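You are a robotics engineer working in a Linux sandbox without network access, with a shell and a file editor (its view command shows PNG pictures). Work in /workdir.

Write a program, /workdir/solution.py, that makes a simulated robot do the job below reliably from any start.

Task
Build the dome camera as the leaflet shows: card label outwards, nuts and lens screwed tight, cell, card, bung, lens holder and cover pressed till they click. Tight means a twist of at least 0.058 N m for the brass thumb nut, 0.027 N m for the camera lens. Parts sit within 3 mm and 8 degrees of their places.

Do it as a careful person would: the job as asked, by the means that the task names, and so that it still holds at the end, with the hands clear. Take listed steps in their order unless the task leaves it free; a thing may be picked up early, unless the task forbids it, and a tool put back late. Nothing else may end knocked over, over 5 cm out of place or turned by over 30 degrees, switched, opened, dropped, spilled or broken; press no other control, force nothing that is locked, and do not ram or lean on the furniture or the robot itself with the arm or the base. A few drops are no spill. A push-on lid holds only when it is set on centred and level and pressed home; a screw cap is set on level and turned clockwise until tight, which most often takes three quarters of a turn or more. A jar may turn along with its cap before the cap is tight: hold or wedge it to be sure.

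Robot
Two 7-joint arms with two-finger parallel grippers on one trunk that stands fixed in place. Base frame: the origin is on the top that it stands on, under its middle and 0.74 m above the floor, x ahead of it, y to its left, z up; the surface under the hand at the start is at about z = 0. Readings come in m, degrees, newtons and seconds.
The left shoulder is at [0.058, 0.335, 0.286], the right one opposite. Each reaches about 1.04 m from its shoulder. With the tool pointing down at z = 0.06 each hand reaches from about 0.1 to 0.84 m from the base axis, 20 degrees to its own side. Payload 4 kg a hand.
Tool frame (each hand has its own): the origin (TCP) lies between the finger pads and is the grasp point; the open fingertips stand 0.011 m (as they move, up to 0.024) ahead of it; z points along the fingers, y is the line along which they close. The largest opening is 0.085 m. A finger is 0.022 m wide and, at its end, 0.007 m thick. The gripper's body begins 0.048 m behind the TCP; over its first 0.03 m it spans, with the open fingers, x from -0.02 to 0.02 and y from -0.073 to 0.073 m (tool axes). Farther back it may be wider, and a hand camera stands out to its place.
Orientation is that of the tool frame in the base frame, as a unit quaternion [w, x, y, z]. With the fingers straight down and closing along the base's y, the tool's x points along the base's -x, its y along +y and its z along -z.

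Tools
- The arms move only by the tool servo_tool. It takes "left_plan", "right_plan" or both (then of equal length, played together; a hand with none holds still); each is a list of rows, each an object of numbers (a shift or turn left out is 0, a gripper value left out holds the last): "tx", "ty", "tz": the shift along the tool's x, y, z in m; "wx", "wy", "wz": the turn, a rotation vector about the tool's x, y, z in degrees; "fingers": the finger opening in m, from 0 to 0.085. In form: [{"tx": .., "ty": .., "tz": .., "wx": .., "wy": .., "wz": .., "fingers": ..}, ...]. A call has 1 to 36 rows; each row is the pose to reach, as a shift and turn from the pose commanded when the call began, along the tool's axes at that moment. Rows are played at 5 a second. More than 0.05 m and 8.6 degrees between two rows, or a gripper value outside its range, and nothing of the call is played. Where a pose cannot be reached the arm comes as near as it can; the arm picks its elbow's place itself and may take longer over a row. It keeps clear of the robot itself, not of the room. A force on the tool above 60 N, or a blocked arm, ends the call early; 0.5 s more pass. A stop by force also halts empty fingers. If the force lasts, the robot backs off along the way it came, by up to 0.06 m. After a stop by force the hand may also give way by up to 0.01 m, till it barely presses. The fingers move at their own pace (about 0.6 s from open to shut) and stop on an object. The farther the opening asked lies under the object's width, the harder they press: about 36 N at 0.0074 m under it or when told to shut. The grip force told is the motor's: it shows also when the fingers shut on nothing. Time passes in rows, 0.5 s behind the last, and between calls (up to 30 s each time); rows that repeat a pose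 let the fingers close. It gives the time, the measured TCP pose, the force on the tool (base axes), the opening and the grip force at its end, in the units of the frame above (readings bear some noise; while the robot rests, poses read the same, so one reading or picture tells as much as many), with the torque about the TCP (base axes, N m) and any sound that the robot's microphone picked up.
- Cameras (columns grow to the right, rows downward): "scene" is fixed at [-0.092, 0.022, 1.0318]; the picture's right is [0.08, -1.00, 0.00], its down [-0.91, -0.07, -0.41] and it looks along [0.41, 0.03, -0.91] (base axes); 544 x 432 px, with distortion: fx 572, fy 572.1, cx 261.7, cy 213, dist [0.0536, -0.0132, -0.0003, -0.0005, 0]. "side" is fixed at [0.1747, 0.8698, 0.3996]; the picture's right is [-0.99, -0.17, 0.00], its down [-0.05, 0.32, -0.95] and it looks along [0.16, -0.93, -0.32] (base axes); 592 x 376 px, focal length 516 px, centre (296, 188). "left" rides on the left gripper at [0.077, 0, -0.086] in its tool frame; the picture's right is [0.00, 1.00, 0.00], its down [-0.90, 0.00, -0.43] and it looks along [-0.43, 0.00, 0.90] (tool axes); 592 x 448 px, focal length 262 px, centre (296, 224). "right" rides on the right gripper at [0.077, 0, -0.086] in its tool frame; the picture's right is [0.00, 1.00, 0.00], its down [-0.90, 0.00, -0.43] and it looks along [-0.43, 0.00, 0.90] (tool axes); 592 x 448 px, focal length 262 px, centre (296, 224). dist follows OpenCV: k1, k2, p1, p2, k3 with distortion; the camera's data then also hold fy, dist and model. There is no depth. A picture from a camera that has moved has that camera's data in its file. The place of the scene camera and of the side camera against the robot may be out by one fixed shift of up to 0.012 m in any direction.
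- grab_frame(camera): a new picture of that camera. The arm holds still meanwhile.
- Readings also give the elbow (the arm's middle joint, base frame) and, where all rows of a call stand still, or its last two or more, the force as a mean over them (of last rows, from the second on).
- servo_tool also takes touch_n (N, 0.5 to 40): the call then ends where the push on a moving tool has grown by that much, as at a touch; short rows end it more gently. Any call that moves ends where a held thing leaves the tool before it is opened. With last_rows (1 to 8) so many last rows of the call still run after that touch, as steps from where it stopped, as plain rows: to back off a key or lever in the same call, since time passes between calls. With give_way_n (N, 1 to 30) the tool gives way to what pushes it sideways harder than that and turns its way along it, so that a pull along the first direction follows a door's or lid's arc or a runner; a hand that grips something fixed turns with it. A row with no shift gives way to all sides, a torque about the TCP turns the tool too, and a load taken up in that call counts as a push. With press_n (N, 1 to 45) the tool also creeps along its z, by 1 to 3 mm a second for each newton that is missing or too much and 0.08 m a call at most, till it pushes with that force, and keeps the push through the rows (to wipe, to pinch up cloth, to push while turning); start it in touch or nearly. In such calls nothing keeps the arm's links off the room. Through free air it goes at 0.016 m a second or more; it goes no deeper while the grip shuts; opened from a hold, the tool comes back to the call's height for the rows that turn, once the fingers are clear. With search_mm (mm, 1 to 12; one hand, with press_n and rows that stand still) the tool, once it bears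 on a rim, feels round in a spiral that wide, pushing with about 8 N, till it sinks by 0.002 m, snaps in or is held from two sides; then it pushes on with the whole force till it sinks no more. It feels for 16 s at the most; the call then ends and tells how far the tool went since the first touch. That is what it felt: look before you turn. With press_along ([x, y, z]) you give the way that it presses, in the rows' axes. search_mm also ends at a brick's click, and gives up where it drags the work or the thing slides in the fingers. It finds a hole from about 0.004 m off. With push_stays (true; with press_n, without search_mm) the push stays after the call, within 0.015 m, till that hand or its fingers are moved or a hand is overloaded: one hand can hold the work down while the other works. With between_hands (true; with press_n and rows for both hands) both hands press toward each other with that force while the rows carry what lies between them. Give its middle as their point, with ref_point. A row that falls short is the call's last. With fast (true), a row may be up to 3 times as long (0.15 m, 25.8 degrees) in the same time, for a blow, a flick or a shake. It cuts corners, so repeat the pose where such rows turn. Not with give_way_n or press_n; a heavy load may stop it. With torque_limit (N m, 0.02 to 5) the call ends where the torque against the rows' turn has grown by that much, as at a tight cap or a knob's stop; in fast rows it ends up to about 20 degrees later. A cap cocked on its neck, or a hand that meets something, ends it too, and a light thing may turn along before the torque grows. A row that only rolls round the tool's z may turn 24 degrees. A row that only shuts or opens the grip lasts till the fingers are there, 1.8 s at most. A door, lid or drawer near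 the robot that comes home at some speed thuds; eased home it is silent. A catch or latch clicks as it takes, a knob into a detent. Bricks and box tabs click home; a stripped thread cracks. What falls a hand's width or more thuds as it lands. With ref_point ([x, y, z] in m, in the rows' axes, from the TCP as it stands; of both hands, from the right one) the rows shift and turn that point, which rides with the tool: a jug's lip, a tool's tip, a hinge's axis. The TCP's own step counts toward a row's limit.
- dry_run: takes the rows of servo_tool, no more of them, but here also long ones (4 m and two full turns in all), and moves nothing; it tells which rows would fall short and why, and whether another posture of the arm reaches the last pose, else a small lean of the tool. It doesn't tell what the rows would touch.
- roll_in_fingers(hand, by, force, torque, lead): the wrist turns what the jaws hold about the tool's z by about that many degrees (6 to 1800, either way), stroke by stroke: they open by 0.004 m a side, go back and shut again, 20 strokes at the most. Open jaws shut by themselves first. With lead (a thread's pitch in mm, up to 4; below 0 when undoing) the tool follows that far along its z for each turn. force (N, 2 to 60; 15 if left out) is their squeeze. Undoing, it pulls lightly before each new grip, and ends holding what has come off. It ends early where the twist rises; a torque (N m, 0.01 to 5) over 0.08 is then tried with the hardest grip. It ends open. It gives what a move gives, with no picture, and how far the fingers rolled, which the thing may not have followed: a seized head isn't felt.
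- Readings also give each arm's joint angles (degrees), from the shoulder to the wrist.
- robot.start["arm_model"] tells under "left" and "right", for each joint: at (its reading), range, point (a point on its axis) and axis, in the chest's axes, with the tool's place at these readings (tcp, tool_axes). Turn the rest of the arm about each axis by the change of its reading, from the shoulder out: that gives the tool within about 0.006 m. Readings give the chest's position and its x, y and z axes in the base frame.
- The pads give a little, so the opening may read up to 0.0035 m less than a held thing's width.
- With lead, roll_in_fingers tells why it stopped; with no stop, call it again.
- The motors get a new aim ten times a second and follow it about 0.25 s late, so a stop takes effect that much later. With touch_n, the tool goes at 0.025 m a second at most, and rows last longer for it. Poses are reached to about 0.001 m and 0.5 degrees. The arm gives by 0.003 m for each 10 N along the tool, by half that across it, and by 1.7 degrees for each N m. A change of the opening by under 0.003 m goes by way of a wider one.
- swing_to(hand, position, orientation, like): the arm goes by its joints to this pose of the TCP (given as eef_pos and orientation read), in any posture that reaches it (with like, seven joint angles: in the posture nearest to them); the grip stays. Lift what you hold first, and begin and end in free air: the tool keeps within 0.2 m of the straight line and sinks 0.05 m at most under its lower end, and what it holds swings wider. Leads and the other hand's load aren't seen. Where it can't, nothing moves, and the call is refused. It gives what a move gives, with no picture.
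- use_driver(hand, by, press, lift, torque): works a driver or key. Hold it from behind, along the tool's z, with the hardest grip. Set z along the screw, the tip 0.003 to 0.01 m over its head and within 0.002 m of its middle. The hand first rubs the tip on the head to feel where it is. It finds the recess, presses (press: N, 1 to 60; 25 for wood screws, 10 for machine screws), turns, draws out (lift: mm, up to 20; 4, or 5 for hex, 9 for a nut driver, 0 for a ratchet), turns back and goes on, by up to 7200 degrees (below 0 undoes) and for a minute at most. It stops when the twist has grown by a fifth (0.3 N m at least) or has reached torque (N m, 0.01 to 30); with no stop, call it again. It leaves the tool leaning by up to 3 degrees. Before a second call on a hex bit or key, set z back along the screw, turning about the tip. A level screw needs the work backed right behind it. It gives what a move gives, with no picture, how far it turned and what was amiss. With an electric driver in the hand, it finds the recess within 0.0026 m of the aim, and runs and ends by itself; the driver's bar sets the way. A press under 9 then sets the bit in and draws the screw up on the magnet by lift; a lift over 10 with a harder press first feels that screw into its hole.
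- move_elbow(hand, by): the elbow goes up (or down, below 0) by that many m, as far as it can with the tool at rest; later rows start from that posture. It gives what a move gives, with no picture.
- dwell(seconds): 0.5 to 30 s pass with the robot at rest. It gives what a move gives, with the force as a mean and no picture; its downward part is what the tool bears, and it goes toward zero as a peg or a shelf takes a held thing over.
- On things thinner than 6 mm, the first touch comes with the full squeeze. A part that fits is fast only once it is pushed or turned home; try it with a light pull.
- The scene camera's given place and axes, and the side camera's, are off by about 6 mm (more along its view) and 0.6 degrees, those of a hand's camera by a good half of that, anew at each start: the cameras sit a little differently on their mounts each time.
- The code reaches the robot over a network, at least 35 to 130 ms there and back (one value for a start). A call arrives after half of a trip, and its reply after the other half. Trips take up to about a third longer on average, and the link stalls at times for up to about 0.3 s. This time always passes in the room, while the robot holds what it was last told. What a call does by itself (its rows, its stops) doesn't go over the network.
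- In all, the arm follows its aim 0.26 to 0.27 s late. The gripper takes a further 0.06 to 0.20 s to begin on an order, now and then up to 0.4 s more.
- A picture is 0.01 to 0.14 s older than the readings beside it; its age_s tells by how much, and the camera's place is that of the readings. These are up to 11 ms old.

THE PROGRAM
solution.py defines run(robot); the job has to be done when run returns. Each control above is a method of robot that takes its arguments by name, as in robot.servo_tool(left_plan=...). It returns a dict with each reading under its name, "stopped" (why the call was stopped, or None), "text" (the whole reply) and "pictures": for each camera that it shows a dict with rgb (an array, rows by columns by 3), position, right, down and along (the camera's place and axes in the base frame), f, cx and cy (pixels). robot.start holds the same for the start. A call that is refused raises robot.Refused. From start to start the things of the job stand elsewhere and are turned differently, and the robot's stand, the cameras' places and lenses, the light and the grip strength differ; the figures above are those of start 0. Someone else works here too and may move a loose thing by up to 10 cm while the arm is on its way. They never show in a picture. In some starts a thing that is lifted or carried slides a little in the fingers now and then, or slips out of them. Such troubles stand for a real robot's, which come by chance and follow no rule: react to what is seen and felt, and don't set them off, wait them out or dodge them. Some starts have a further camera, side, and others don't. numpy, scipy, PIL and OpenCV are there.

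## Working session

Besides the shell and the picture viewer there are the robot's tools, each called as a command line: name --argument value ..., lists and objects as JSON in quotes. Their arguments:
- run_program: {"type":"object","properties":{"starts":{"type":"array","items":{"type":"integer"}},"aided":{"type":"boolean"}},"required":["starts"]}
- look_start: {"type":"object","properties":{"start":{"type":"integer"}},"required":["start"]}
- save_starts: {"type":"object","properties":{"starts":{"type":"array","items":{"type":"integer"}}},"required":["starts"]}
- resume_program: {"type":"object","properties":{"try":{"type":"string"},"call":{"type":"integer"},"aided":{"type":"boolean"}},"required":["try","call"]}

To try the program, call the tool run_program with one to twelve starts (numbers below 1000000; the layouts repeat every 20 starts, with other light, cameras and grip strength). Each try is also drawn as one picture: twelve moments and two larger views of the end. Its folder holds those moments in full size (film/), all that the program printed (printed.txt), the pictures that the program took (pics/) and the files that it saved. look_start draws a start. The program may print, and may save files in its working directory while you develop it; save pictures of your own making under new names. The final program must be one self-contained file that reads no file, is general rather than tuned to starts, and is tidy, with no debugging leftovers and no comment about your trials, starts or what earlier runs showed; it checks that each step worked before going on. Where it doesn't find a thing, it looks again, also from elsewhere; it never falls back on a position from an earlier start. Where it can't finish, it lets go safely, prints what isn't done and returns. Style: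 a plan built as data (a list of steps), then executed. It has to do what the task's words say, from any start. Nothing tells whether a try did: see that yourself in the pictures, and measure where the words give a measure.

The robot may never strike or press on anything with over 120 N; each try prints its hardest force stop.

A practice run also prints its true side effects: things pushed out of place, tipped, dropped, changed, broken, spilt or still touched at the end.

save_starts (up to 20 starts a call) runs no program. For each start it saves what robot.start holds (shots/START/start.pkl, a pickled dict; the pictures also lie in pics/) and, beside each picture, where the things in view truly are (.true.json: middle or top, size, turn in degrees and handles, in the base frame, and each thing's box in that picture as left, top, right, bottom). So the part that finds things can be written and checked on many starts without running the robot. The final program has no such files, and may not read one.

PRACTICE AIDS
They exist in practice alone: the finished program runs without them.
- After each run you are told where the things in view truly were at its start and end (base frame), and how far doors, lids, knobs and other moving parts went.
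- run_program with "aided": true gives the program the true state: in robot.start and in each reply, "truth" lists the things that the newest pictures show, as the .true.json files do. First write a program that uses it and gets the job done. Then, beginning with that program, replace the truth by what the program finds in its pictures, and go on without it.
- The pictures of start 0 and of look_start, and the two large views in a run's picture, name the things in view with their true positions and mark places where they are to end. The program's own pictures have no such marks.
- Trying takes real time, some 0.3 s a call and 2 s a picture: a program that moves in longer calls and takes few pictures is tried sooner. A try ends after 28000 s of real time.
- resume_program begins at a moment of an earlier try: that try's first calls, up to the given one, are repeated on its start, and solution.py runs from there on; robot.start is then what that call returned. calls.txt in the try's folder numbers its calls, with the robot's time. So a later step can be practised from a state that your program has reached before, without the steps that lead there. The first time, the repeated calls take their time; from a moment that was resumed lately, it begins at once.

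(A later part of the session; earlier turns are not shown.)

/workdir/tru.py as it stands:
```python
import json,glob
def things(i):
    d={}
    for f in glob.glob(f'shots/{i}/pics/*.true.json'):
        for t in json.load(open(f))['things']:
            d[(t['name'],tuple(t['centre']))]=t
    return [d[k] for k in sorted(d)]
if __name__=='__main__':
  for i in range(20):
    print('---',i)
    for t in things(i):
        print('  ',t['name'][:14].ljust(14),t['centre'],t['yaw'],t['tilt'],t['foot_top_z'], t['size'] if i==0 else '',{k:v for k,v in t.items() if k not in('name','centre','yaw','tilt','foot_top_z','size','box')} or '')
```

```bash
cd /workdir; cat src/f_find.py
```

```text
# ---------------------------------------------------------------- finding the parts

class Finder:
    """Looks for the base and the parts, and keeps the bench's knowledge of them true."""

    def __init__(self, hands, bench):
        self.hands, self.bench, self.rounds = hands, bench, 0

    def survey(self):
        """Finds the base and then all the parts. Those that the kit holds in stands are first looked for there."""
        self.find_base()
        self.bench.loose = [Part(kind, self.bench.home(kind)) for kind in HOMES]
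        self.search()

    def find_base(self):
        views = []
        for x, y in ((0.33, 0.2), (0.42, 0.14), (0.28, 0.3)):
            for hand in sorted(self.hands, key=lambda hand: -hand.pose.at[1] * hand.side):
                hand.travel(Pose(np.array([x, y * hand.side, 0.27]), tool_axes(0)), WIDE)
                views.append(hand.look())
            base = find_base(views[-2:])
            if base.score > 0.12 and self.calibrate(base):
                return
        raise Trouble("the base is not to be seen")

    def calibrate(self, base):
        """Looks at the base from all round with each hand. That tells how the cameras sit, and the base's true place."""
        self.bench.set_base(base.pose)
        found = []
        for hand in self.hands:
            hand.splay = np.degrees(np.arcsin(np.clip((base.pose.at[1] * hand.side + 0.065) / 0.28, 0, 0.85)))
        for hand in self.hands:
            views = []
            for yaw, lean in ((0, 0), (60, 25), (90, -25), (180, 0), (135, 25)):
                with suppress(Trouble):
                    hand.go(aimed(base.pose.at + Z * 0.02, 0.19, yaw * hand.side, lean))
                    views.append(hand.look())
            found.append(calibrate(views, hand.camera, base) if len(views) > 2 else Part(BASE, base.pose))
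        self.bench.set_base(Pose(np.mean([part.pose.at for part in found], axis=0)))
        return min(part.score for part in found) > 0.35

    def follow_base(self, hand, covering=()):
        """The base has some play in its nest, so it is fitted anew to a close picture. Gives that picture."""
        view = hand.look([solid.moved(hand.pose) for solid in hand.load.solids()] if hand.load else [])
        assembly = best_shift([view], self.bench.assembly(), spots(0.005, 0.001), covering)
        assembly = rated([view], align([view], assembly, (1, 1, 0, 0, 0, 0.7), covering=covering), covering)
        if assembly.score > FAIR:
            self.bench.move_base(assembly.pose)
        return view

    def shift_of(self, part, view):
        """How far the part truly is from its noted place, in a picture from right above it."""
        seen = rated([view], align([view], best_shift([view], part, spots(0.003, 0.0005)), (1, 1, 0, 0, 0, 0)))
        if seen.score < FAINT:
            raise Trouble("it is no longer there")
        return seen.pose.at - part.pose.at

    def confirm(self, hand, fitted):
        """Checks by sight that a part just let go sits at its place on the base. If not, it counts as loose again."""
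        bench = self.bench
        views = [self.follow_base(hand, Part(fitted.kind, bench.base @ fitted.pose).solids())]
        part = Part(fitted.kind, bench.base @ fitted.pose)
        for closer in (False, True):
            views = self.close_views(part) if closer else views
            near = best_shift(views, part, spots(0.002, 0.001), bench.built())
            above = best_shift(views, part, np.outer(np.arange(3, 22, 0.5) * MM, Z), bench.built())
            if near.score > max(FAINT, above.score):
                return
        bench.note(best([near, above]))
        raise Trouble("it is not seen in its place")

    def scout(self, centres, radius, thorough=False):
        """Pictures that together show the ground within the radius of the centres.

        The blue board looks much like the card, so unless the look is thorough it is masked.
        """
        bench = self.bench
        masks = bench.leaflet() + [solid for part in bench.loose for solid in part.solids()
                                   if part.kind is BLUE_BOARD and CARD in bench.missing() and not thorough]
        cells = bench.site.at + np.array(list(product(np.arange(-0.34, 0.28, 0.02), np.arange(-0.48, 0.49, 0.02), [0.012])))
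        tall = bench.leaflet() + TRUNK + [hand.column for hand in self.hands]
        cells = cells[(cells[:, 0] > 0) & (flat_distance(cells[:, None], centres).min(axis=1) < radius)
                      & np.all([solid.distance(cells) > 0.01 for solid in tall], axis=0)]
        aims = bench.site.at + np.array(list(product(np.arange(-0.25, 0.2, 0.07), np.arange(-0.4, 0.41, 0.08), [0.012])))
        twist, self.rounds = 17 * self.rounds, self.rounds + 1
        poses = [aimed(aim, 0.24, yaw + twist) for aim in aims if flat_distance(aim, centres).min() < radius + 0.1
                 for yaw in range(0, 360, 45)]
        options = list(product(self.hands, poses))
        framed = np.array([in_frame(pose, cells) for _, pose in options]).reshape(len(options), len(cells))
        wanted, views = np.ones(len(cells)), []
        while len(views) < 24 and framed.size and (framed @ wanted).max() > min(2.5, 0.03 * len(cells)):
            gains = framed @ wanted / np.array([12 + hand.effort(pose) for hand, pose in options])
            for index in np.argsort(-gains)[:np.count_nonzero(gains > 0.3 * gains.max())]:
                (hand, pose), expected = options[index], framed[index].copy()
                framed[index] = False
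                with suppress(Trouble):
                    if hand.can_reach(pose, WIDE):
                        hand.go(pose, WIDE)
                        views.append(hand.look(masks))
                        wanted *= np.where(self.bares(views[-1], cells), 0.01, np.where(expected, 0.5, 1))
                        break
        return views

    def bares(self, view, points):
        """Which points the picture shows, and not behind the cover."""
        rays, shown = np.linspace(points, view.pose.at, 24)[:12].reshape(-1, 3), view.shows(points)
        for solid in (solid for part in self.bench.loose if part.kind is COVER for solid in part.solids()):
            shown &= solid.distance(rays).reshape(12, -1).min(axis=0) > 0
        return shown

    def sightings(self, views, kind):
        """The places where something of about that size stands out in the pictures and is not yet accounted for."""
        bench, points = self.bench, []
        known = [solid for part in bench.loose if part.checked or part.kind not in SCATTERED for solid in part.solids()]
        scale, height = (3, 0.7 * kind.height) if kind.large else (1, 0.004)
        for view in views:
            for ray in view.blobs(scale):
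                point = view.point_on(ray, MAT_Z + height)
                point = view.point_on(ray, bench.floors(kind, point)[0] + height)
                if all(flat_distance(point, other) > 0.008 for other in points) and clearance(known, point[None]) > 0.002:
                    points.append(point)
        return points

    def guess_at(self, point, views, kind, odd):
        """The best fit of that kind near the point, in the two nearest pictures that show it."""
        near = sorted((view for view in views if self.bares(view, point[None])[0]), key=lambda view: np.linalg.norm(view.pose.at - point))
        floor = self.bench.floors(kind, point)[0]
        parts = [resting(kind, axes, point, floor) for axes in stances(kind, odd)]
        return fit(near[:2], parts, 0.014 + 0.1 * kind.radius) if near else parts[0]

    def guesses(self, views, kinds, odd):
        """The best fit of each kind to each thing that stands out in the pictures, the best first."""
        found = []
        for kind in kinds:
            points = self.sightings(views, kind)
            if odd and kind in HOMES:
                points = sorted(points, key=lambda point: -self.guess_at(point, views, kind, False).score)[:4]
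            found += [self.guess_at(point, views, kind, odd) for point in points]
        return sorted((part for part in found if part.score > FAINT and self.bench.allows(part)), key=lambda part: -part.score)

    def search(self, trail=None):
        """Looks till every part of the kit is accounted for: along the trail first, then everywhere, then less strictly."""
        everywhere = self.bench.site.at[None]
        rounds = [(trail, 0.125, PLAIN), (trail, 0.19, PLAIN)] * (trail is not None) + [(everywhere, 1, PLAIN), (everywhere, 1, FAIR)]
        for centres, radius, needed in rounds:
            if self.bench.missing() and not self.hands[0].link.overdue:
                self.sift(self.scout(centres, radius, needed == FAIR), needed)

    def sift(self, views, needed, chase=True):
        """Notes the missing parts that the pictures show, the doubtful ones after a close look.

        If something seen plainly has gone by then, it is looked for round about.
        """
        bench, doubted = self.bench, []
        for large, odd in ((True, False), (False, False), (False, True), (True, True)):
            for guess in self.guesses(views, [kind for kind in bench.missing() if kind.large == large], odd):
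                rivals, tried = bench.occupants(guess), [other for other in doubted if other.kind is guess.kind]
                if guess.kind not in bench.missing() or any(rival.checked or rival.kind is guess.kind for rival in rivals):
                    continue
                if guess.score > SURE and not (odd or rivals):
                    bench.note(guess)
                elif (guess.score > max([LIKELY if odd or large else FAIR] + [0.7 * rival.score for rival in rivals])
                      and len(tried) < 4 + 4 * odd and all(flat_distance(other.middle, guess.middle) > 0.015 for other in tried)):
                    doubted.append(guess)
                    with suppress(Trouble):
                        if self.inspect(guess, needed).score < FAINT and guess.score > GOOD and chase:
                            self.sift(self.scout(guess.middle[None], 0.125), needed, chase=False)

    def close_views(self, part, earlier=()):
        """The earlier pictures of the part and two more, all from different sides."""
        point, views = part.middle, list(earlier)
        distances = np.array([0.16, 0.21, 0.27]) + part.kind.height * (part.kind is COVER)
        options = [(hand, aimed(point, distance, yaw, lean), 4 * rank + abs(lean) / 8) for hand in self.hands
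                   for rank, distance in enumerate(distances) for yaw in range(0, 360, 30) for lean in (0, 20, -25, -45)]
        solids = [solid for solid in self.bench.everything() if solid.distance(point[None])[0] > 0.002 and solid.bounds[1][2] > 0.03]
        solids = [solid for solid in solids if not any(np.allclose(solid.pose.at, own.pose.at) for own in part.solids())]

        def cost(option):
            hand, pose, penalty = option
            apart = min([90] + [angle_between(pose.place(CAMERA_AT) - point, view.pose.at - point) for view in views])
            return hand.effort(pose) + penalty + max(0, 35 - apart)

        for _ in range(2):
            options.sort(key=cost)
            while options:
                hand, pose, _ = options.pop(0)
                ray = np.linspace(point, pose.place(CAMERA_AT), 30)[3:]
                with suppress(Trouble):
                    if clearance(solids, ray, below=0) > 0.005 and hand.can_reach(pose, WIDE):
                        hand.go(pose, WIDE)
                        views.append(hand.look())
                        break
        if not views:
            raise Trouble(f"no hand gets a look at the {part.kind.name}")
        return views

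    def in_stand(self, views, guess, covering):
        """The fit of a guess near its stand as sitting squarely in it. The card's slot leaves it no turn."""
        if guess.kind not in HOMES or flat_distance(guess.pose.at, self.bench.home(guess.kind).at) > 0.02:
            return replace(guess, score=0)
        turns = guess.kind is not CARD
        part = Part(guess.kind, Pose(np.r_[guess.pose.at[:2], HOMES[guess.kind][2] * MM], turn(Z * guess.pose.yaw * turns)))
        part = align(views, best_shift(views, part, spots(0.006, 0.001), covering), (1.5, 1.5, 0, 0, 0, 6 * turns), covering=covering)
        return rated(views, part, covering)

    def identify(self, views, guess):
        """The kind and the stance that fit best to close pictures of a guess."""
        bench = self.bench
        covering = [solid for solid in bench.fixtures + bench.built()
                    if 0.011 < solid.bounds[1][2] < 0.1 and solid.distance(guess.middle[None])[0] < guess.kind.radius + 0.01]

        def best_of(kind, odd, point=guess.middle):
            poses = [resting(kind, axes, point, floor) for floor in bench.floors(kind, point) for axes in stances(kind, odd)]
            part = fit(views, poses + [guess] * (kind is guess.kind), 0.007, covering)
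            return part if bench.allows(part) else replace(part, score=0)

        part = self.in_stand(views, guess, covering)
        if not (bench.at_home(part) and part.score > SURE):
            kinds = [kind for kind in bench.unfitted() if kind in SCATTERED] if guess.kind in SCATTERED else [guess.kind]
            part = best([part] + [best_of(kind, False) for kind in kinds])
            part = best([part] + [best_of(kind, True) for kind in dict.fromkeys((guess.kind, part.kind))])
            if flat_distance(part.middle, guess.middle) > 0.004 and part.score > FAINT:
                part = best([part] + [best_of(part.kind, odd, part.middle) for odd in (False, True)])
        for spread, reaches in [((1.5, 1.5, 1.5, 6, 6, 3), (3, 2, 1.5))] + [((3, 3, 4, 8, 8, 4), (8, 6, 4, 2.5, 1.5))] * (part.kind not in SCATTERED):
            free = rated(views, align(views, part, spread, reaches, covering), covering)
            if free.merit > part.merit + 0.03 and free.pose.tilt > 5 and angle_between(free.pose.axes[:, 2], part.pose.axes[:, 2]) > 3:
                part = free
        return self.right_way(views, part, guess) if part.kind in SCATTERED and 45 < part.pose.tilt < 135 else part

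    def right_way(self, views, part, guess):
        """Decides which end of a lying part is its top. In doubt it is as it was, or away from the mat off which it fell."""
        offset = MAT.pose.local(self.bench.mat.local(part.middle))
        outward = unit(offset - np.clip(offset, -MAT.half, MAT.half)) * [1, 1, 0]
        expected = 2 * guess.pose.axes[:, 2] * guess.checked + Z + 0.5 * outward

        def likelihood(option):
            marks = rate(views, Part(GROOVES, option.pose), covering=option.solids()) if part.kind is CAPSULE else rate(views, option)
            return marks[0] + 0.04 * np.sign(option.pose.axes[:, 2] @ expected)

        return max(part, part.reversed(), key=likelihood)

    def inspect(self, guess, needed):
        """Takes a close look at a guess. Gives what fits best there; if that is good enough, it is noted as checked."""
        bench = self.bench
        views = self.close_views(guess)
        part = self.identify(views, guess)
        if 0.8 * needed < part.merit < GOOD:
            part = self.identify(self.close_views(part, views), guess)
        bench.loose = [other for other in bench.loose if other is not guess]
        part.checked = part.merit > needed and bench.allows(part)
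        if part.checked:
            if bench.at_home(part) and not guess.checked:
                bench.set_mat(bench.mat.at + part.pose.at - bench.home(part.kind).at)
            bench.note(part)
        return part

    def locate(self, kind):
        """A loose part of that kind, just seen from close by. One that lies in the base comes first."""
        bench, trail = self.bench, None
        for _ in range(5):
            if not any(part.kind is kind for part in bench.loose):
                self.search(trail)
            guess = min((part for part in bench.loose if part.kind is kind), default=None,
                        key=lambda part: (flat_distance(part.middle, bench.base.at) > BASE.radius, -part.merit))
            if guess is None:
                break
            part, trail = self.inspect(guess, np.clip(0.7 * guess.merit, LIKELY, PLAIN)), guess.middle[None]
            if part.checked and part.kind is kind:
                return part
            self.search(trail)
        raise Trouble(f"the {kind.name} is not to be found")
```

```bash
cd /workdir/dev; (timeout 500 python fake.py full 2 > /tmp/full2.txt 2>&1 &) ; timeout 300 python fake.py plan 0 5 12 slip:card "slip:lamp ring" 2>&1 | grep -v "GRIP\|FIT" | cut -c1-200
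```

```text
=== layout 0 [0.32 0.03 0.  ]
  t  84 ~~ slips card
Trying the card again: it slipped out of the fingers.
  t 110 HANDED [0.13   0.0413 0.0863]
  t 263 SET nut tilt 0 drop 0.0 tool tilt 10 [0.0999 0.0601 0.013 ]
  t 927 ~~ slips lamp ring
Trying the lamp ring again: it slipped out of the fingers.
  t 976 SET lens tilt 0 drop 0.0 tool tilt 20 [ 0.1002 -0.0602  0.0185]
The dome camera is built.
--- done 17 sim 1236 cpu 31 pics 0
=== layout 5 [0.32 0.03 0.  ]
  t  84 ~~ slips card
Trying the card again: it slipped out of the fingers.
  t 113 HANDED [ 0.13   -0.0487  0.0863]
  t 191 SET spacer tilt 0 drop 0.0 tool tilt 10 [0.0999 0.0601 0.014 ]
  t 931 SET lens holder tilt 0 drop 0.0 tool tilt 20 [0.1002 0.0598 0.018 ]
  t 961 ~~ slips lamp ring
Trying the lamp ring again: it slipped out of the fingers.
The dome camera is built.
--- done 17 sim 1247 cpu 27 pics 0
=== layout 12 [ 0.32 -0.02  0.  ]
  t  87 ~~ slips card
Trying the card again: it slipped out of the fingers.
  t 119 HANDED [0.13   0.0113 0.0863]
  t 514 SET nut tilt 0 drop 0.0 tool tilt 10 [ 0.0999 -0.0601  0.013 ]
  t 967 ~~ slips lamp ring
Trying the lamp ring again: it slipped out of the fingers.
  t1221 SET collar tilt 0 drop 0.0 tool tilt 20 [0.1002 0.0599 0.017 ]
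The dome camera is built.
--- done 17 sim 1272 cpu 30 pics 0
```

```bash
cd /workdir; cat src/d_vision.py
```

```text
# ---------------------------------------------------------------- seeing

SIGHT = 0.33
FAINT, LIKELY, FAIR, PLAIN, GOOD, SURE = 0.1, 0.15, 0.2, 0.25, 0.33, 0.45  # grades of how well a part fits to pictures
RAY_STEPS = np.r_[0.2, 0.6:6:0.9, 7:40:2.5] * MM


def unhidden(pieces, points, eye):
    """Which of the points the eye sees past the pieces."""
    rays = (points[:, None] + unit(eye - points)[:, None] * RAY_STEPS[:, None]).reshape(-1, 3)
    inside = np.any([piece.distance(rays) < -0.00005 for piece in pieces], axis=0)
    return ~inside.reshape(-1, len(RAY_STEPS)).any(axis=1)


def outline(kind, eye, covering=()):
    """The edges that an eye in the part's frame sees: points, directions, and which have a bright face to their left."""
    points, ways = [kind.edges], [kind.ways]
    for piece in kind.pieces:
        count = int(piece.half[2] / MM * 0.8)
        toward = (eye - piece.pose.at) * [1, 1, 0]
        if piece.round and count and np.linalg.norm(toward) > 1.5 * piece.half[0]:
            angle = np.degrees(np.arccos(piece.half[0] / np.linalg.norm(toward)))
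            levels = ((np.arange(count)[:, None] + 0.5) / count * 2 - 1) * Z * piece.half[2]
            points += [piece.pose.at + turn(Z * side * angle) @ unit(toward) * piece.half[0] + levels for side in (1, -1)]
            ways += [np.tile(Z, (count, 1))] * 2
    points, ways = np.vstack(points), np.vstack(ways)
    seen = unhidden(kind.pieces + list(covering), points, eye)
    return points[seen], ways[seen], np.r_[kind.bright, np.zeros(len(points) - len(kind.bright), bool)][seen]


def lookup(image, pixels, smooth=cv2.INTER_LINEAR):
    return cv2.remap(image, np.ascontiguousarray(pixels, np.float32), None, smooth, borderMode=cv2.BORDER_CONSTANT)


class Camera:
    """What is learnt about a hand camera: how it sits on its mount, and its colour cast."""

    def __init__(self):
        self.offset = Pose(np.zeros(3))
        self.cast = None


class View:
    """One picture, with the solids that hide some of it."""

    def __init__(self, picture, camera, hiding):
        self.camera, self.focus = camera, picture["f"]
        self.centre = np.array([picture["cx"], picture["cy"]]) - 0.5
        self.mount = Pose(np.array(picture["position"]), np.array([picture[key] for key in ("right", "down", "along")]).T)
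        rgb = picture["rgb"].astype(np.float32)
        self.free = np.zeros(rgb.shape[:2], np.float32)
        self.free[3:-3, 3:-3] = 1
        for solid in hiding:
            self.hide(solid)
        self.tones = cv2.GaussianBlur(np.sqrt(rgb + 8), (0, 0), 0.7)
        self.grain = self.edge_field()
        self.colours = self.colour_field(cv2.GaussianBlur(rgb, (0, 0), 0.7))

    @property
    def pose(self):
        return self.mount @ self.camera.offset

    def pixels(self, local):
        return local[..., :2] / np.maximum(local[..., 2:], 0.005) * self.focus + self.centre

    def project(self, points):
        return self.pixels(self.pose.local(points))

    def hide(self, solid):
        corners = self.pose.local(solid.corners())
        points = np.linspace(corners[:, None], corners[None], 6).reshape(-1, 3)
        pixels = self.pixels(points[points[:, 2] > 0.012])
        if len(pixels):
            cv2.fillConvexPoly(self.free, cv2.convexHull(pixels.round().astype(np.int32)), 0)

    def edge_field(self):
        """The edges' directions as doubled angles, of length near 1 where an edge is clear."""
        across, down = (cv2.Sobel(self.tones, -1, *order, ksize=3, scale=0.125) for order in ((1, 0), (0, 1)))
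        xx, yy, xy = ((a * b).mean(axis=2) for a, b in ((across, across), (down, down), (across, down)))
        return np.dstack([yy - xx, -2 * xy]) / (xx + yy + 0.15 ** 2)[..., None]

    def colour_field(self, rgb):
        """Colours as in PAINTS. The mat is grey, and the table is about as blue as the mat."""
        if self.camera.cast is None:
            seen = rgb[self.free > 0]
            plain = seen[(np.ptp(seen, axis=1) < 0.3 * seen[:, 1]) & (seen[:, 1] > np.median(seen[:, 1]))]
            self.camera.cast = np.median(plain / plain[:, 1:2], axis=0)
        logs = np.log(rgb / self.camera.cast + 8)
        blue = np.clip(rgb[::2, ::2, 2] / self.camera.cast[2], 0, 255).astype(np.uint8)
        known = self.free[::2, ::2]
        filling = cv2.GaussianBlur(blue * known, (0, 0), 8) / (cv2.GaussianBlur(known, (0, 0), 8) + 1e-6)
        light = cv2.medianBlur(np.where(known > 0, blue, filling).astype(np.uint8), 45)
        light = np.log(cv2.resize(light, rgb.shape[1::-1]) + np.float32(8))
        return np.dstack([logs.max(axis=2) - light, logs[..., 0] - logs[..., 1], logs[..., 2] - logs[..., 1]])

    def shows(self, points):
        local = self.pose.local(points)
        return (lookup(self.free, self.pixels(local)[None])[0] > 0.99) & (np.linalg.norm(local, axis=1) < SIGHT)

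    def blobs(self, scale):
        """The rays to the things that stand out from their ground. The scale is 1 for small parts."""
        tones = cv2.resize(np.clip(self.tones * 15, 0, 255).astype(np.uint8), None, fx=1 / scale, fy=1 / scale)
        odd = np.linalg.norm(tones.astype(np.float32) - cv2.medianBlur(tones, 51), axis=2) / 15
        odd = cv2.GaussianBlur(np.log1p(odd) * cv2.resize(self.free, odd.shape[::-1]), (0, 0), 4)
        pixels = np.argwhere((odd == cv2.dilate(odd, np.ones((17, 17)))) & (odd > 0.6))[:, ::-1] * scale
        rays = unit(np.c_[(pixels - self.centre) / self.focus, np.ones(len(pixels))] @ self.pose.axes.T)
        return rays[rays[:, 2] * SIGHT < MAT_Z - self.pose.at[2]]

    def point_on(self, ray, height):
        return self.pose.at + ray * (height - self.pose.at[2]) / ray[2]

    def directions(self, points, ways):
        return unit(self.project(points + ways * 1e-4) - self.project(points))

    def match(self, part, shifts, covering=()):
        """For each shift of the part: how well its edges and its colours fit, and how much of it is in the picture."""
        kind, back = part.kind, part.pose.inverse()
        eye, covering = back.place(self.pose.at), [solid.moved(back) for solid in covering]
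        points, ways, _ = outline(kind, eye, covering)
        facing = np.flatnonzero(np.sum(unit(eye - kind.skin) * kind.normals, axis=1) > 0.25)
        facing = facing[unhidden(kind.pieces + covering, kind.skin[facing], eye)]
        if not len(points) or not len(facing):
            return np.zeros((3, len(shifts)))
        points, ways = part.pose.place(points), ways @ part.pose.axes.T
        x, y = self.directions(points, ways).T
        pixels = self.project(points + shifts[:, None])
        free = lookup(self.free, pixels)
        edges = np.sum(lookup(self.grain, pixels) * np.c_[x * x - y * y, 2 * x * y], axis=2)
        pixels = self.project(part.pose.place(kind.skin[facing]) + shifts[:, None])
        shade = np.outer(0.6 * (np.clip(kind.normals[facing] @ part.pose.axes[2], 0, 1) - 1), X)
        errors = kind.gauges[facing] @ (lookup(self.colours, pixels) - kind.colours[facing] - shade).transpose(1, 2, 0)
        misfit = np.sum(np.minimum(errors, errors * [[1], [0.5], [1]]) ** 2, axis=1).T
        shown = lookup(self.free, pixels)
        return np.array([(edges * free).sum(axis=1) / (free.sum(axis=1) + 1),
                         (shown / (1 + (misfit / 4) ** 2)).sum(axis=1) / (shown.sum(axis=1) + 1), free.mean(axis=1)])

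    def find_edges(self, part, reach, covering=()):
        """The part's edge points, each with the picture's nearest edge across it: normal, place along it and weight."""
        back = part.pose.inverse()
        local, ways, bright = outline(part.kind, back.place(self.pose.at), [solid.moved(back) for solid in covering])
        if not len(local):
            return local, np.empty((0, 2)), np.empty(0), np.empty(0)
        points = part.pose.place(local)
        pixels = self.project(points)
        normals = self.directions(points, ways @ part.pose.axes.T) @ np.array([[0, -1], [1, 0]])
        steps = np.arange(-reach - 1, reach + 1.01, 0.25)
        tones = lookup(self.tones, pixels[:, None] + steps[:, None] * normals[:, None], cv2.INTER_CUBIC)
        rise, steps = tones[:, 4:] - tones[:, :-4], steps[2:-2]
        strength = np.where((bright & (part.pose.tilt < 40))[:, None], rise.mean(axis=2), np.sqrt((rise ** 2).mean(axis=2)))
        before, here, after = strength[:, :-2], strength[:, 1:-1], strength[:, 2:]
        peaks = np.where((here >= before) & (here >= after), np.maximum(here, 0), 0)
        chosen = np.arange(len(points)), (np.sqrt(peaks) * np.exp(-0.5 * (steps[1:-1] / reach) ** 2)).argmax(axis=1)
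        finer = np.clip(0.5 * (before - after) / np.minimum(before - 2 * here + after, -1e-6), -0.5, 0.5)
        found = np.sum(pixels * normals, axis=1) + steps[1:-1][chosen[1]] + 0.25 * finer[chosen]
        return local, normals, found, np.clip(peaks[chosen] / 0.4, 0, 1) * (lookup(self.free, pixels[None])[0] > 0.99)


def nudged(part, change):
    """The part shifted (mm) and turned about its middle."""
    spin = turn(change[3:])
    return Part(part.kind, Pose(part.middle + change[:3] * MM + spin @ (part.pose.at - part.middle), spin @ part.pose.axes))


def align(views, part, spread, reaches=(3, 2, 1.5), covering=(), camera=None):
    """Moves the part, by about the spread at most, till its outline lies on the pictures' edges.

    If a camera is given, its place on its mount is fitted as well.
    """
    spread = np.r_[spread, [3, 3, 3, 0.4, 0.4, 0.4] if camera else []]
    loose = spread > 0
    first = camera.offset if camera else None

    def attempt(values):
        change = np.zeros(len(spread))
        change[loose] = values * spread[loose]
        if camera:
            camera.offset = first @ Pose(change[6:9] * MM, turn(change[9:]))
        return nudged(part, change[:6])

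    def misses(values, found):
        pose = attempt(values).pose
        return np.concatenate([(np.sum(view.project(pose.place(points)) * normals, axis=1) - places) * weights
                               for view, (points, normals, places, weights) in zip(views, found)] + [0.3 * values])

    values = np.zeros(loose.sum())
    for reach in reaches:
        found = [view.find_edges(attempt(values), reach, covering) for view in views]
        values = least_squares(misses, values, args=(found,), loss="cauchy", f_scale=reach / 3, max_nfev=8, xtol=1e-3).x
    return attempt(values)


def rate(views, part, shifts=np.zeros((1, 3)), covering=()):
    """How well the part, at each shift, agrees with all the views that show it: from 0 to 1."""
    edges, colours, shown = np.stack([view.match(part, shifts, covering) for view in views], axis=1)
    weights = np.clip(shown * 2 - 0.7, 0, 1)
    total = weights.sum(axis=0) + 1e-6
    mean = np.exp((np.log(np.maximum(edges, 0) * colours + 0.02) * weights).sum(axis=0) / total) - 0.02
    return mean * np.minimum(total / 0.7, 1)


def rated(views, part, covering=()):
    return Part(part.kind, part.pose, rate(views, part, covering=covering)[0])


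def best(parts):
    return max(parts, key=lambda part: part.merit)


def spots(reach, step):
    steps = np.arange(-round(reach / step), round(reach / step) + 1) * step
    return np.array(list(product(steps, steps, [0])))


def best_shift(views, part, shifts, covering=()):
    scores = rate(views, part, shifts, covering)
    return Part(part.kind, part.pose.shifted(shifts[scores.argmax()]), scores.max())


def stances(kind, odd):
    """The ways in which a part may rest. The odd ones are upside down, leaning, lying, and for the card askew or on edge."""
    spins = [turn(Z * yaw) for yaw in range(0, kind.period or 1, 15)]
    if kind is CARD:
        askew = [spin @ turn(X * roll) for spin in spins[::12] for roll in range(20, 360, 20) if odd]
        on_edge = [spin @ turn(Y * pitch) @ turn(X * roll) for spin in spins[::2] for pitch in (0, 45, -45) for roll in (90, -90) if odd]
        pitches = (30, -30, 65, -65, 115, -115) if odd else (0, 90, -90)
        return askew + on_edge + [spin @ turn(Y * pitch) for spin in spins[::1 + odd] for pitch in pitches]
    if not odd:
        return spins
    leans = (15, 30, 45, 60) if kind is RING else (15, 35) if kind.large else (25,)
    leaning = [turn(axis * lean) @ spin for lean in leans for axis in circle(12 if kind is RING else 8) for spin in spins[::1 + kind.large]]
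    toppled = [spin @ turn(X * 180) for spin in spins] + [turn(Z * yaw) @ turn(Y * 90) for yaw in range(0, 360, 15)]
    return leaning if kind.large else leaning + toppled


def resting(kind, axes, point, floor):
    """The part with its middle over the point and its lowest corner on the floor."""
    foot = point - axes[:, 2] * kind.height / 2
    return Part(kind, Pose(np.r_[foot[:2], floor - (kind.corners @ axes[2]).min()], axes))


def fit(views, guesses, reach, covering=()):
    """The guess that agrees best with the views, once it is shifted by up to the reach and trimmed."""
    rough = sorted((best_shift(views, guess, spots(reach, 0.0017), covering) for guess in guesses), key=lambda part: -part.merit)
    trimmed = [align(views, part, (1.5, 1.5, 0, 0, 0, 6 * bool(part.kind.period or part.pose.tilt > 5)), (2.5, 1.5), covering)
               for part in rough[:3] if part.score > 0.6 * rough[0].score > 0.04]
    return best([rated(views, part, covering) for part in trimmed] + rough[:1])


def find_base(views):
    """The base, wherever it stands in front of the robot."""
    tiles = product(np.arange(0.2, 0.45, 0.1), np.arange(-0.3, 0.35, 0.1))
    base = best(best_shift(views, Part(BASE, Pose(np.array([x, y, 0]))), spots(0.05, 0.0025)) for x, y in tiles)
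    return best_shift(views, base, spots(0.003, 0.001))


def calibrate(views, camera, base):
    """Fits the camera's place on its mount together with the base's pose."""
    trials = []
    for depth in np.arange(-12, 13, 3) * MM:
        camera.offset = Pose(Z * depth)
        seen = [best_shift([view], base, spots(0.012, 0.0012)) for view in views]
        trials.append((sum(part.score for part in seen), depth, [view.project(part.middle) for view, part in zip(views, seen)]))
    _, depth, pixels = max(trials, key=lambda trial: trial[0])

    def misses(values):
        camera.offset = Pose(np.r_[values[:2] * MM, depth])
        return np.ravel([view.project(base.middle + mm(*values[2:], 0)) - pixel for view, pixel in zip(views, pixels)])

    values = least_squares(misses, np.zeros(4), loss="soft_l1").x
    camera.offset, base = Pose(np.r_[values[:2] * MM, depth]), nudged(base, np.r_[values[2:], 0, 0, 0, 0])
    for spread, reaches in (((1, 1, 0, 0, 0, 0), (3, 3, 2)), ((1, 1, 0, 0, 0, 0.3), (2, 1.5, 1.5))):
        base = align(views, base, spread, reaches=reaches, camera=camera)
    base.score = rate(views, base)[0]
    return base
```

```bash
sleep 240; cat /tmp/full2.txt | cut -c1-160
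```

```text
=== layout 2 [ 0.32 -0.02  0.  ]
  t 187 GRIP cell right bear 10.7 dy -0.3 tool tilt 0 part tilt 0
  t 201 FIT cell right err [-0. -0.  1.] yaw 173 tilt 0
  t 221 GRIP capsule left bear 11.4 dy 0.3 tool tilt 0 part tilt 0
  t 235 FIT capsule left err [ 0.2 -0.1  0.1] yaw -10 tilt 0
  t 251 GRIP bung left bear 8.1 dy -0.3 tool tilt 0 part tilt 0
  t 264 FIT bung left err [-0.1  0.   2.2] yaw 81 tilt 0
  t 285 GRIP card right bear 12.2 dy 0.0 tool tilt 0 part tilt 0
  t 298 FIT card right err [-0. -0.  0.] yaw -0 tilt 0
  t 314 GRIP blue board right bear 1.6 dy 0.2 tool tilt 0 part tilt 0
  t 328 FIT blue board right err [-0.  -0.2  0. ] yaw 0 tilt 0
  t 343 GRIP spacer right bear 8.0 dy -0.2 tool tilt 0 part tilt 0
  t 358 FIT spacer right err [ 0. -0.  0.] yaw -172 tilt 0
  t 374 GRIP spacer right bear 8.0 dy 0.1 tool tilt 0 part tilt 0
  t 387 FIT spacer right err [-0.1  0.1  0. ] yaw 24 tilt 0
  t 415 GRIP spacer right bear 8.0 dy -0.1 tool tilt 0 part tilt 0
  t 430 FIT spacer right err [ 0.1 -0.   0. ] yaw 54 tilt 0
  t 447 GRIP green board right bear 1.6 dy 0.1 tool tilt 0 part tilt 0
  t 460 FIT green board right err [ 0.1 -0.   0. ] yaw -0 tilt 0
  t 492 GRIP nut left bear 5.2 dy 0.1 tool tilt 0 part tilt 0
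  t 693 FIT nut left err [ 0.  -0.   0.4] yaw 168 tilt 0
  t 709 GRIP nut left bear 5.2 dy -0.2 tool tilt 0 part tilt 0
  t 911 FIT nut left err [-0.   0.   0.4] yaw -8 tilt 0
  t 928 GRIP nut left bear 5.2 dy -0.0 tool tilt 0 part tilt 0
  t1130 FIT nut left err [-0.  -0.   0.4] yaw -177 tilt 0
  t1151 GRIP lens holder right bear 10.3 dy -0.0 tool tilt 20 part tilt 0
  t1168 SET lens holder tilt 0 drop 0.0 tool tilt 20 [ 0.1    -0.0601  0.018 ]
  t1183 GRIP lens holder right bear 6.3 dy -0.0 tool tilt 0 part tilt 0
  t1195 FIT lens holder right err [0.3 0.1 0.3] yaw 90 tilt 0
  t1210 GRIP lamp ring right bear 5.0 dy -0.0 tool tilt 0 part tilt 0
  t1221 FIT lamp ring right err [0. 0. 0.] yaw 0 tilt 0
  t1236 GRIP lens right bear 10.3 dy -0.0 tool tilt 0 part tilt 0
  t1436 FIT lens right err [ 0.  -0.   0.2] yaw 167 tilt 0
  t1452 GRIP collar right bear 12.0 dy 0.3 tool tilt 0 part tilt 0
  t1465 FIT collar right err [ 0.  -0.   0.2] yaw 2 tilt 0
  t1480 GRIP cover right bear 10.0 dy 0.0 tool tilt 0 part tilt 0
  t1493 FIT cover right err [0.  0.  1.3] yaw -0 tilt 0
The dome camera is built.
--- done 17 sim 1499 cpu 180 pics 108
```

```bash
cd /workdir; ./build; rm -rf src_022; cp -r src src_022; cp solution.py /tmp/solution_022.py; grep -n "open(\|truth\|import os\|pickle" solution.py
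```

```text
2014 solution.py
```

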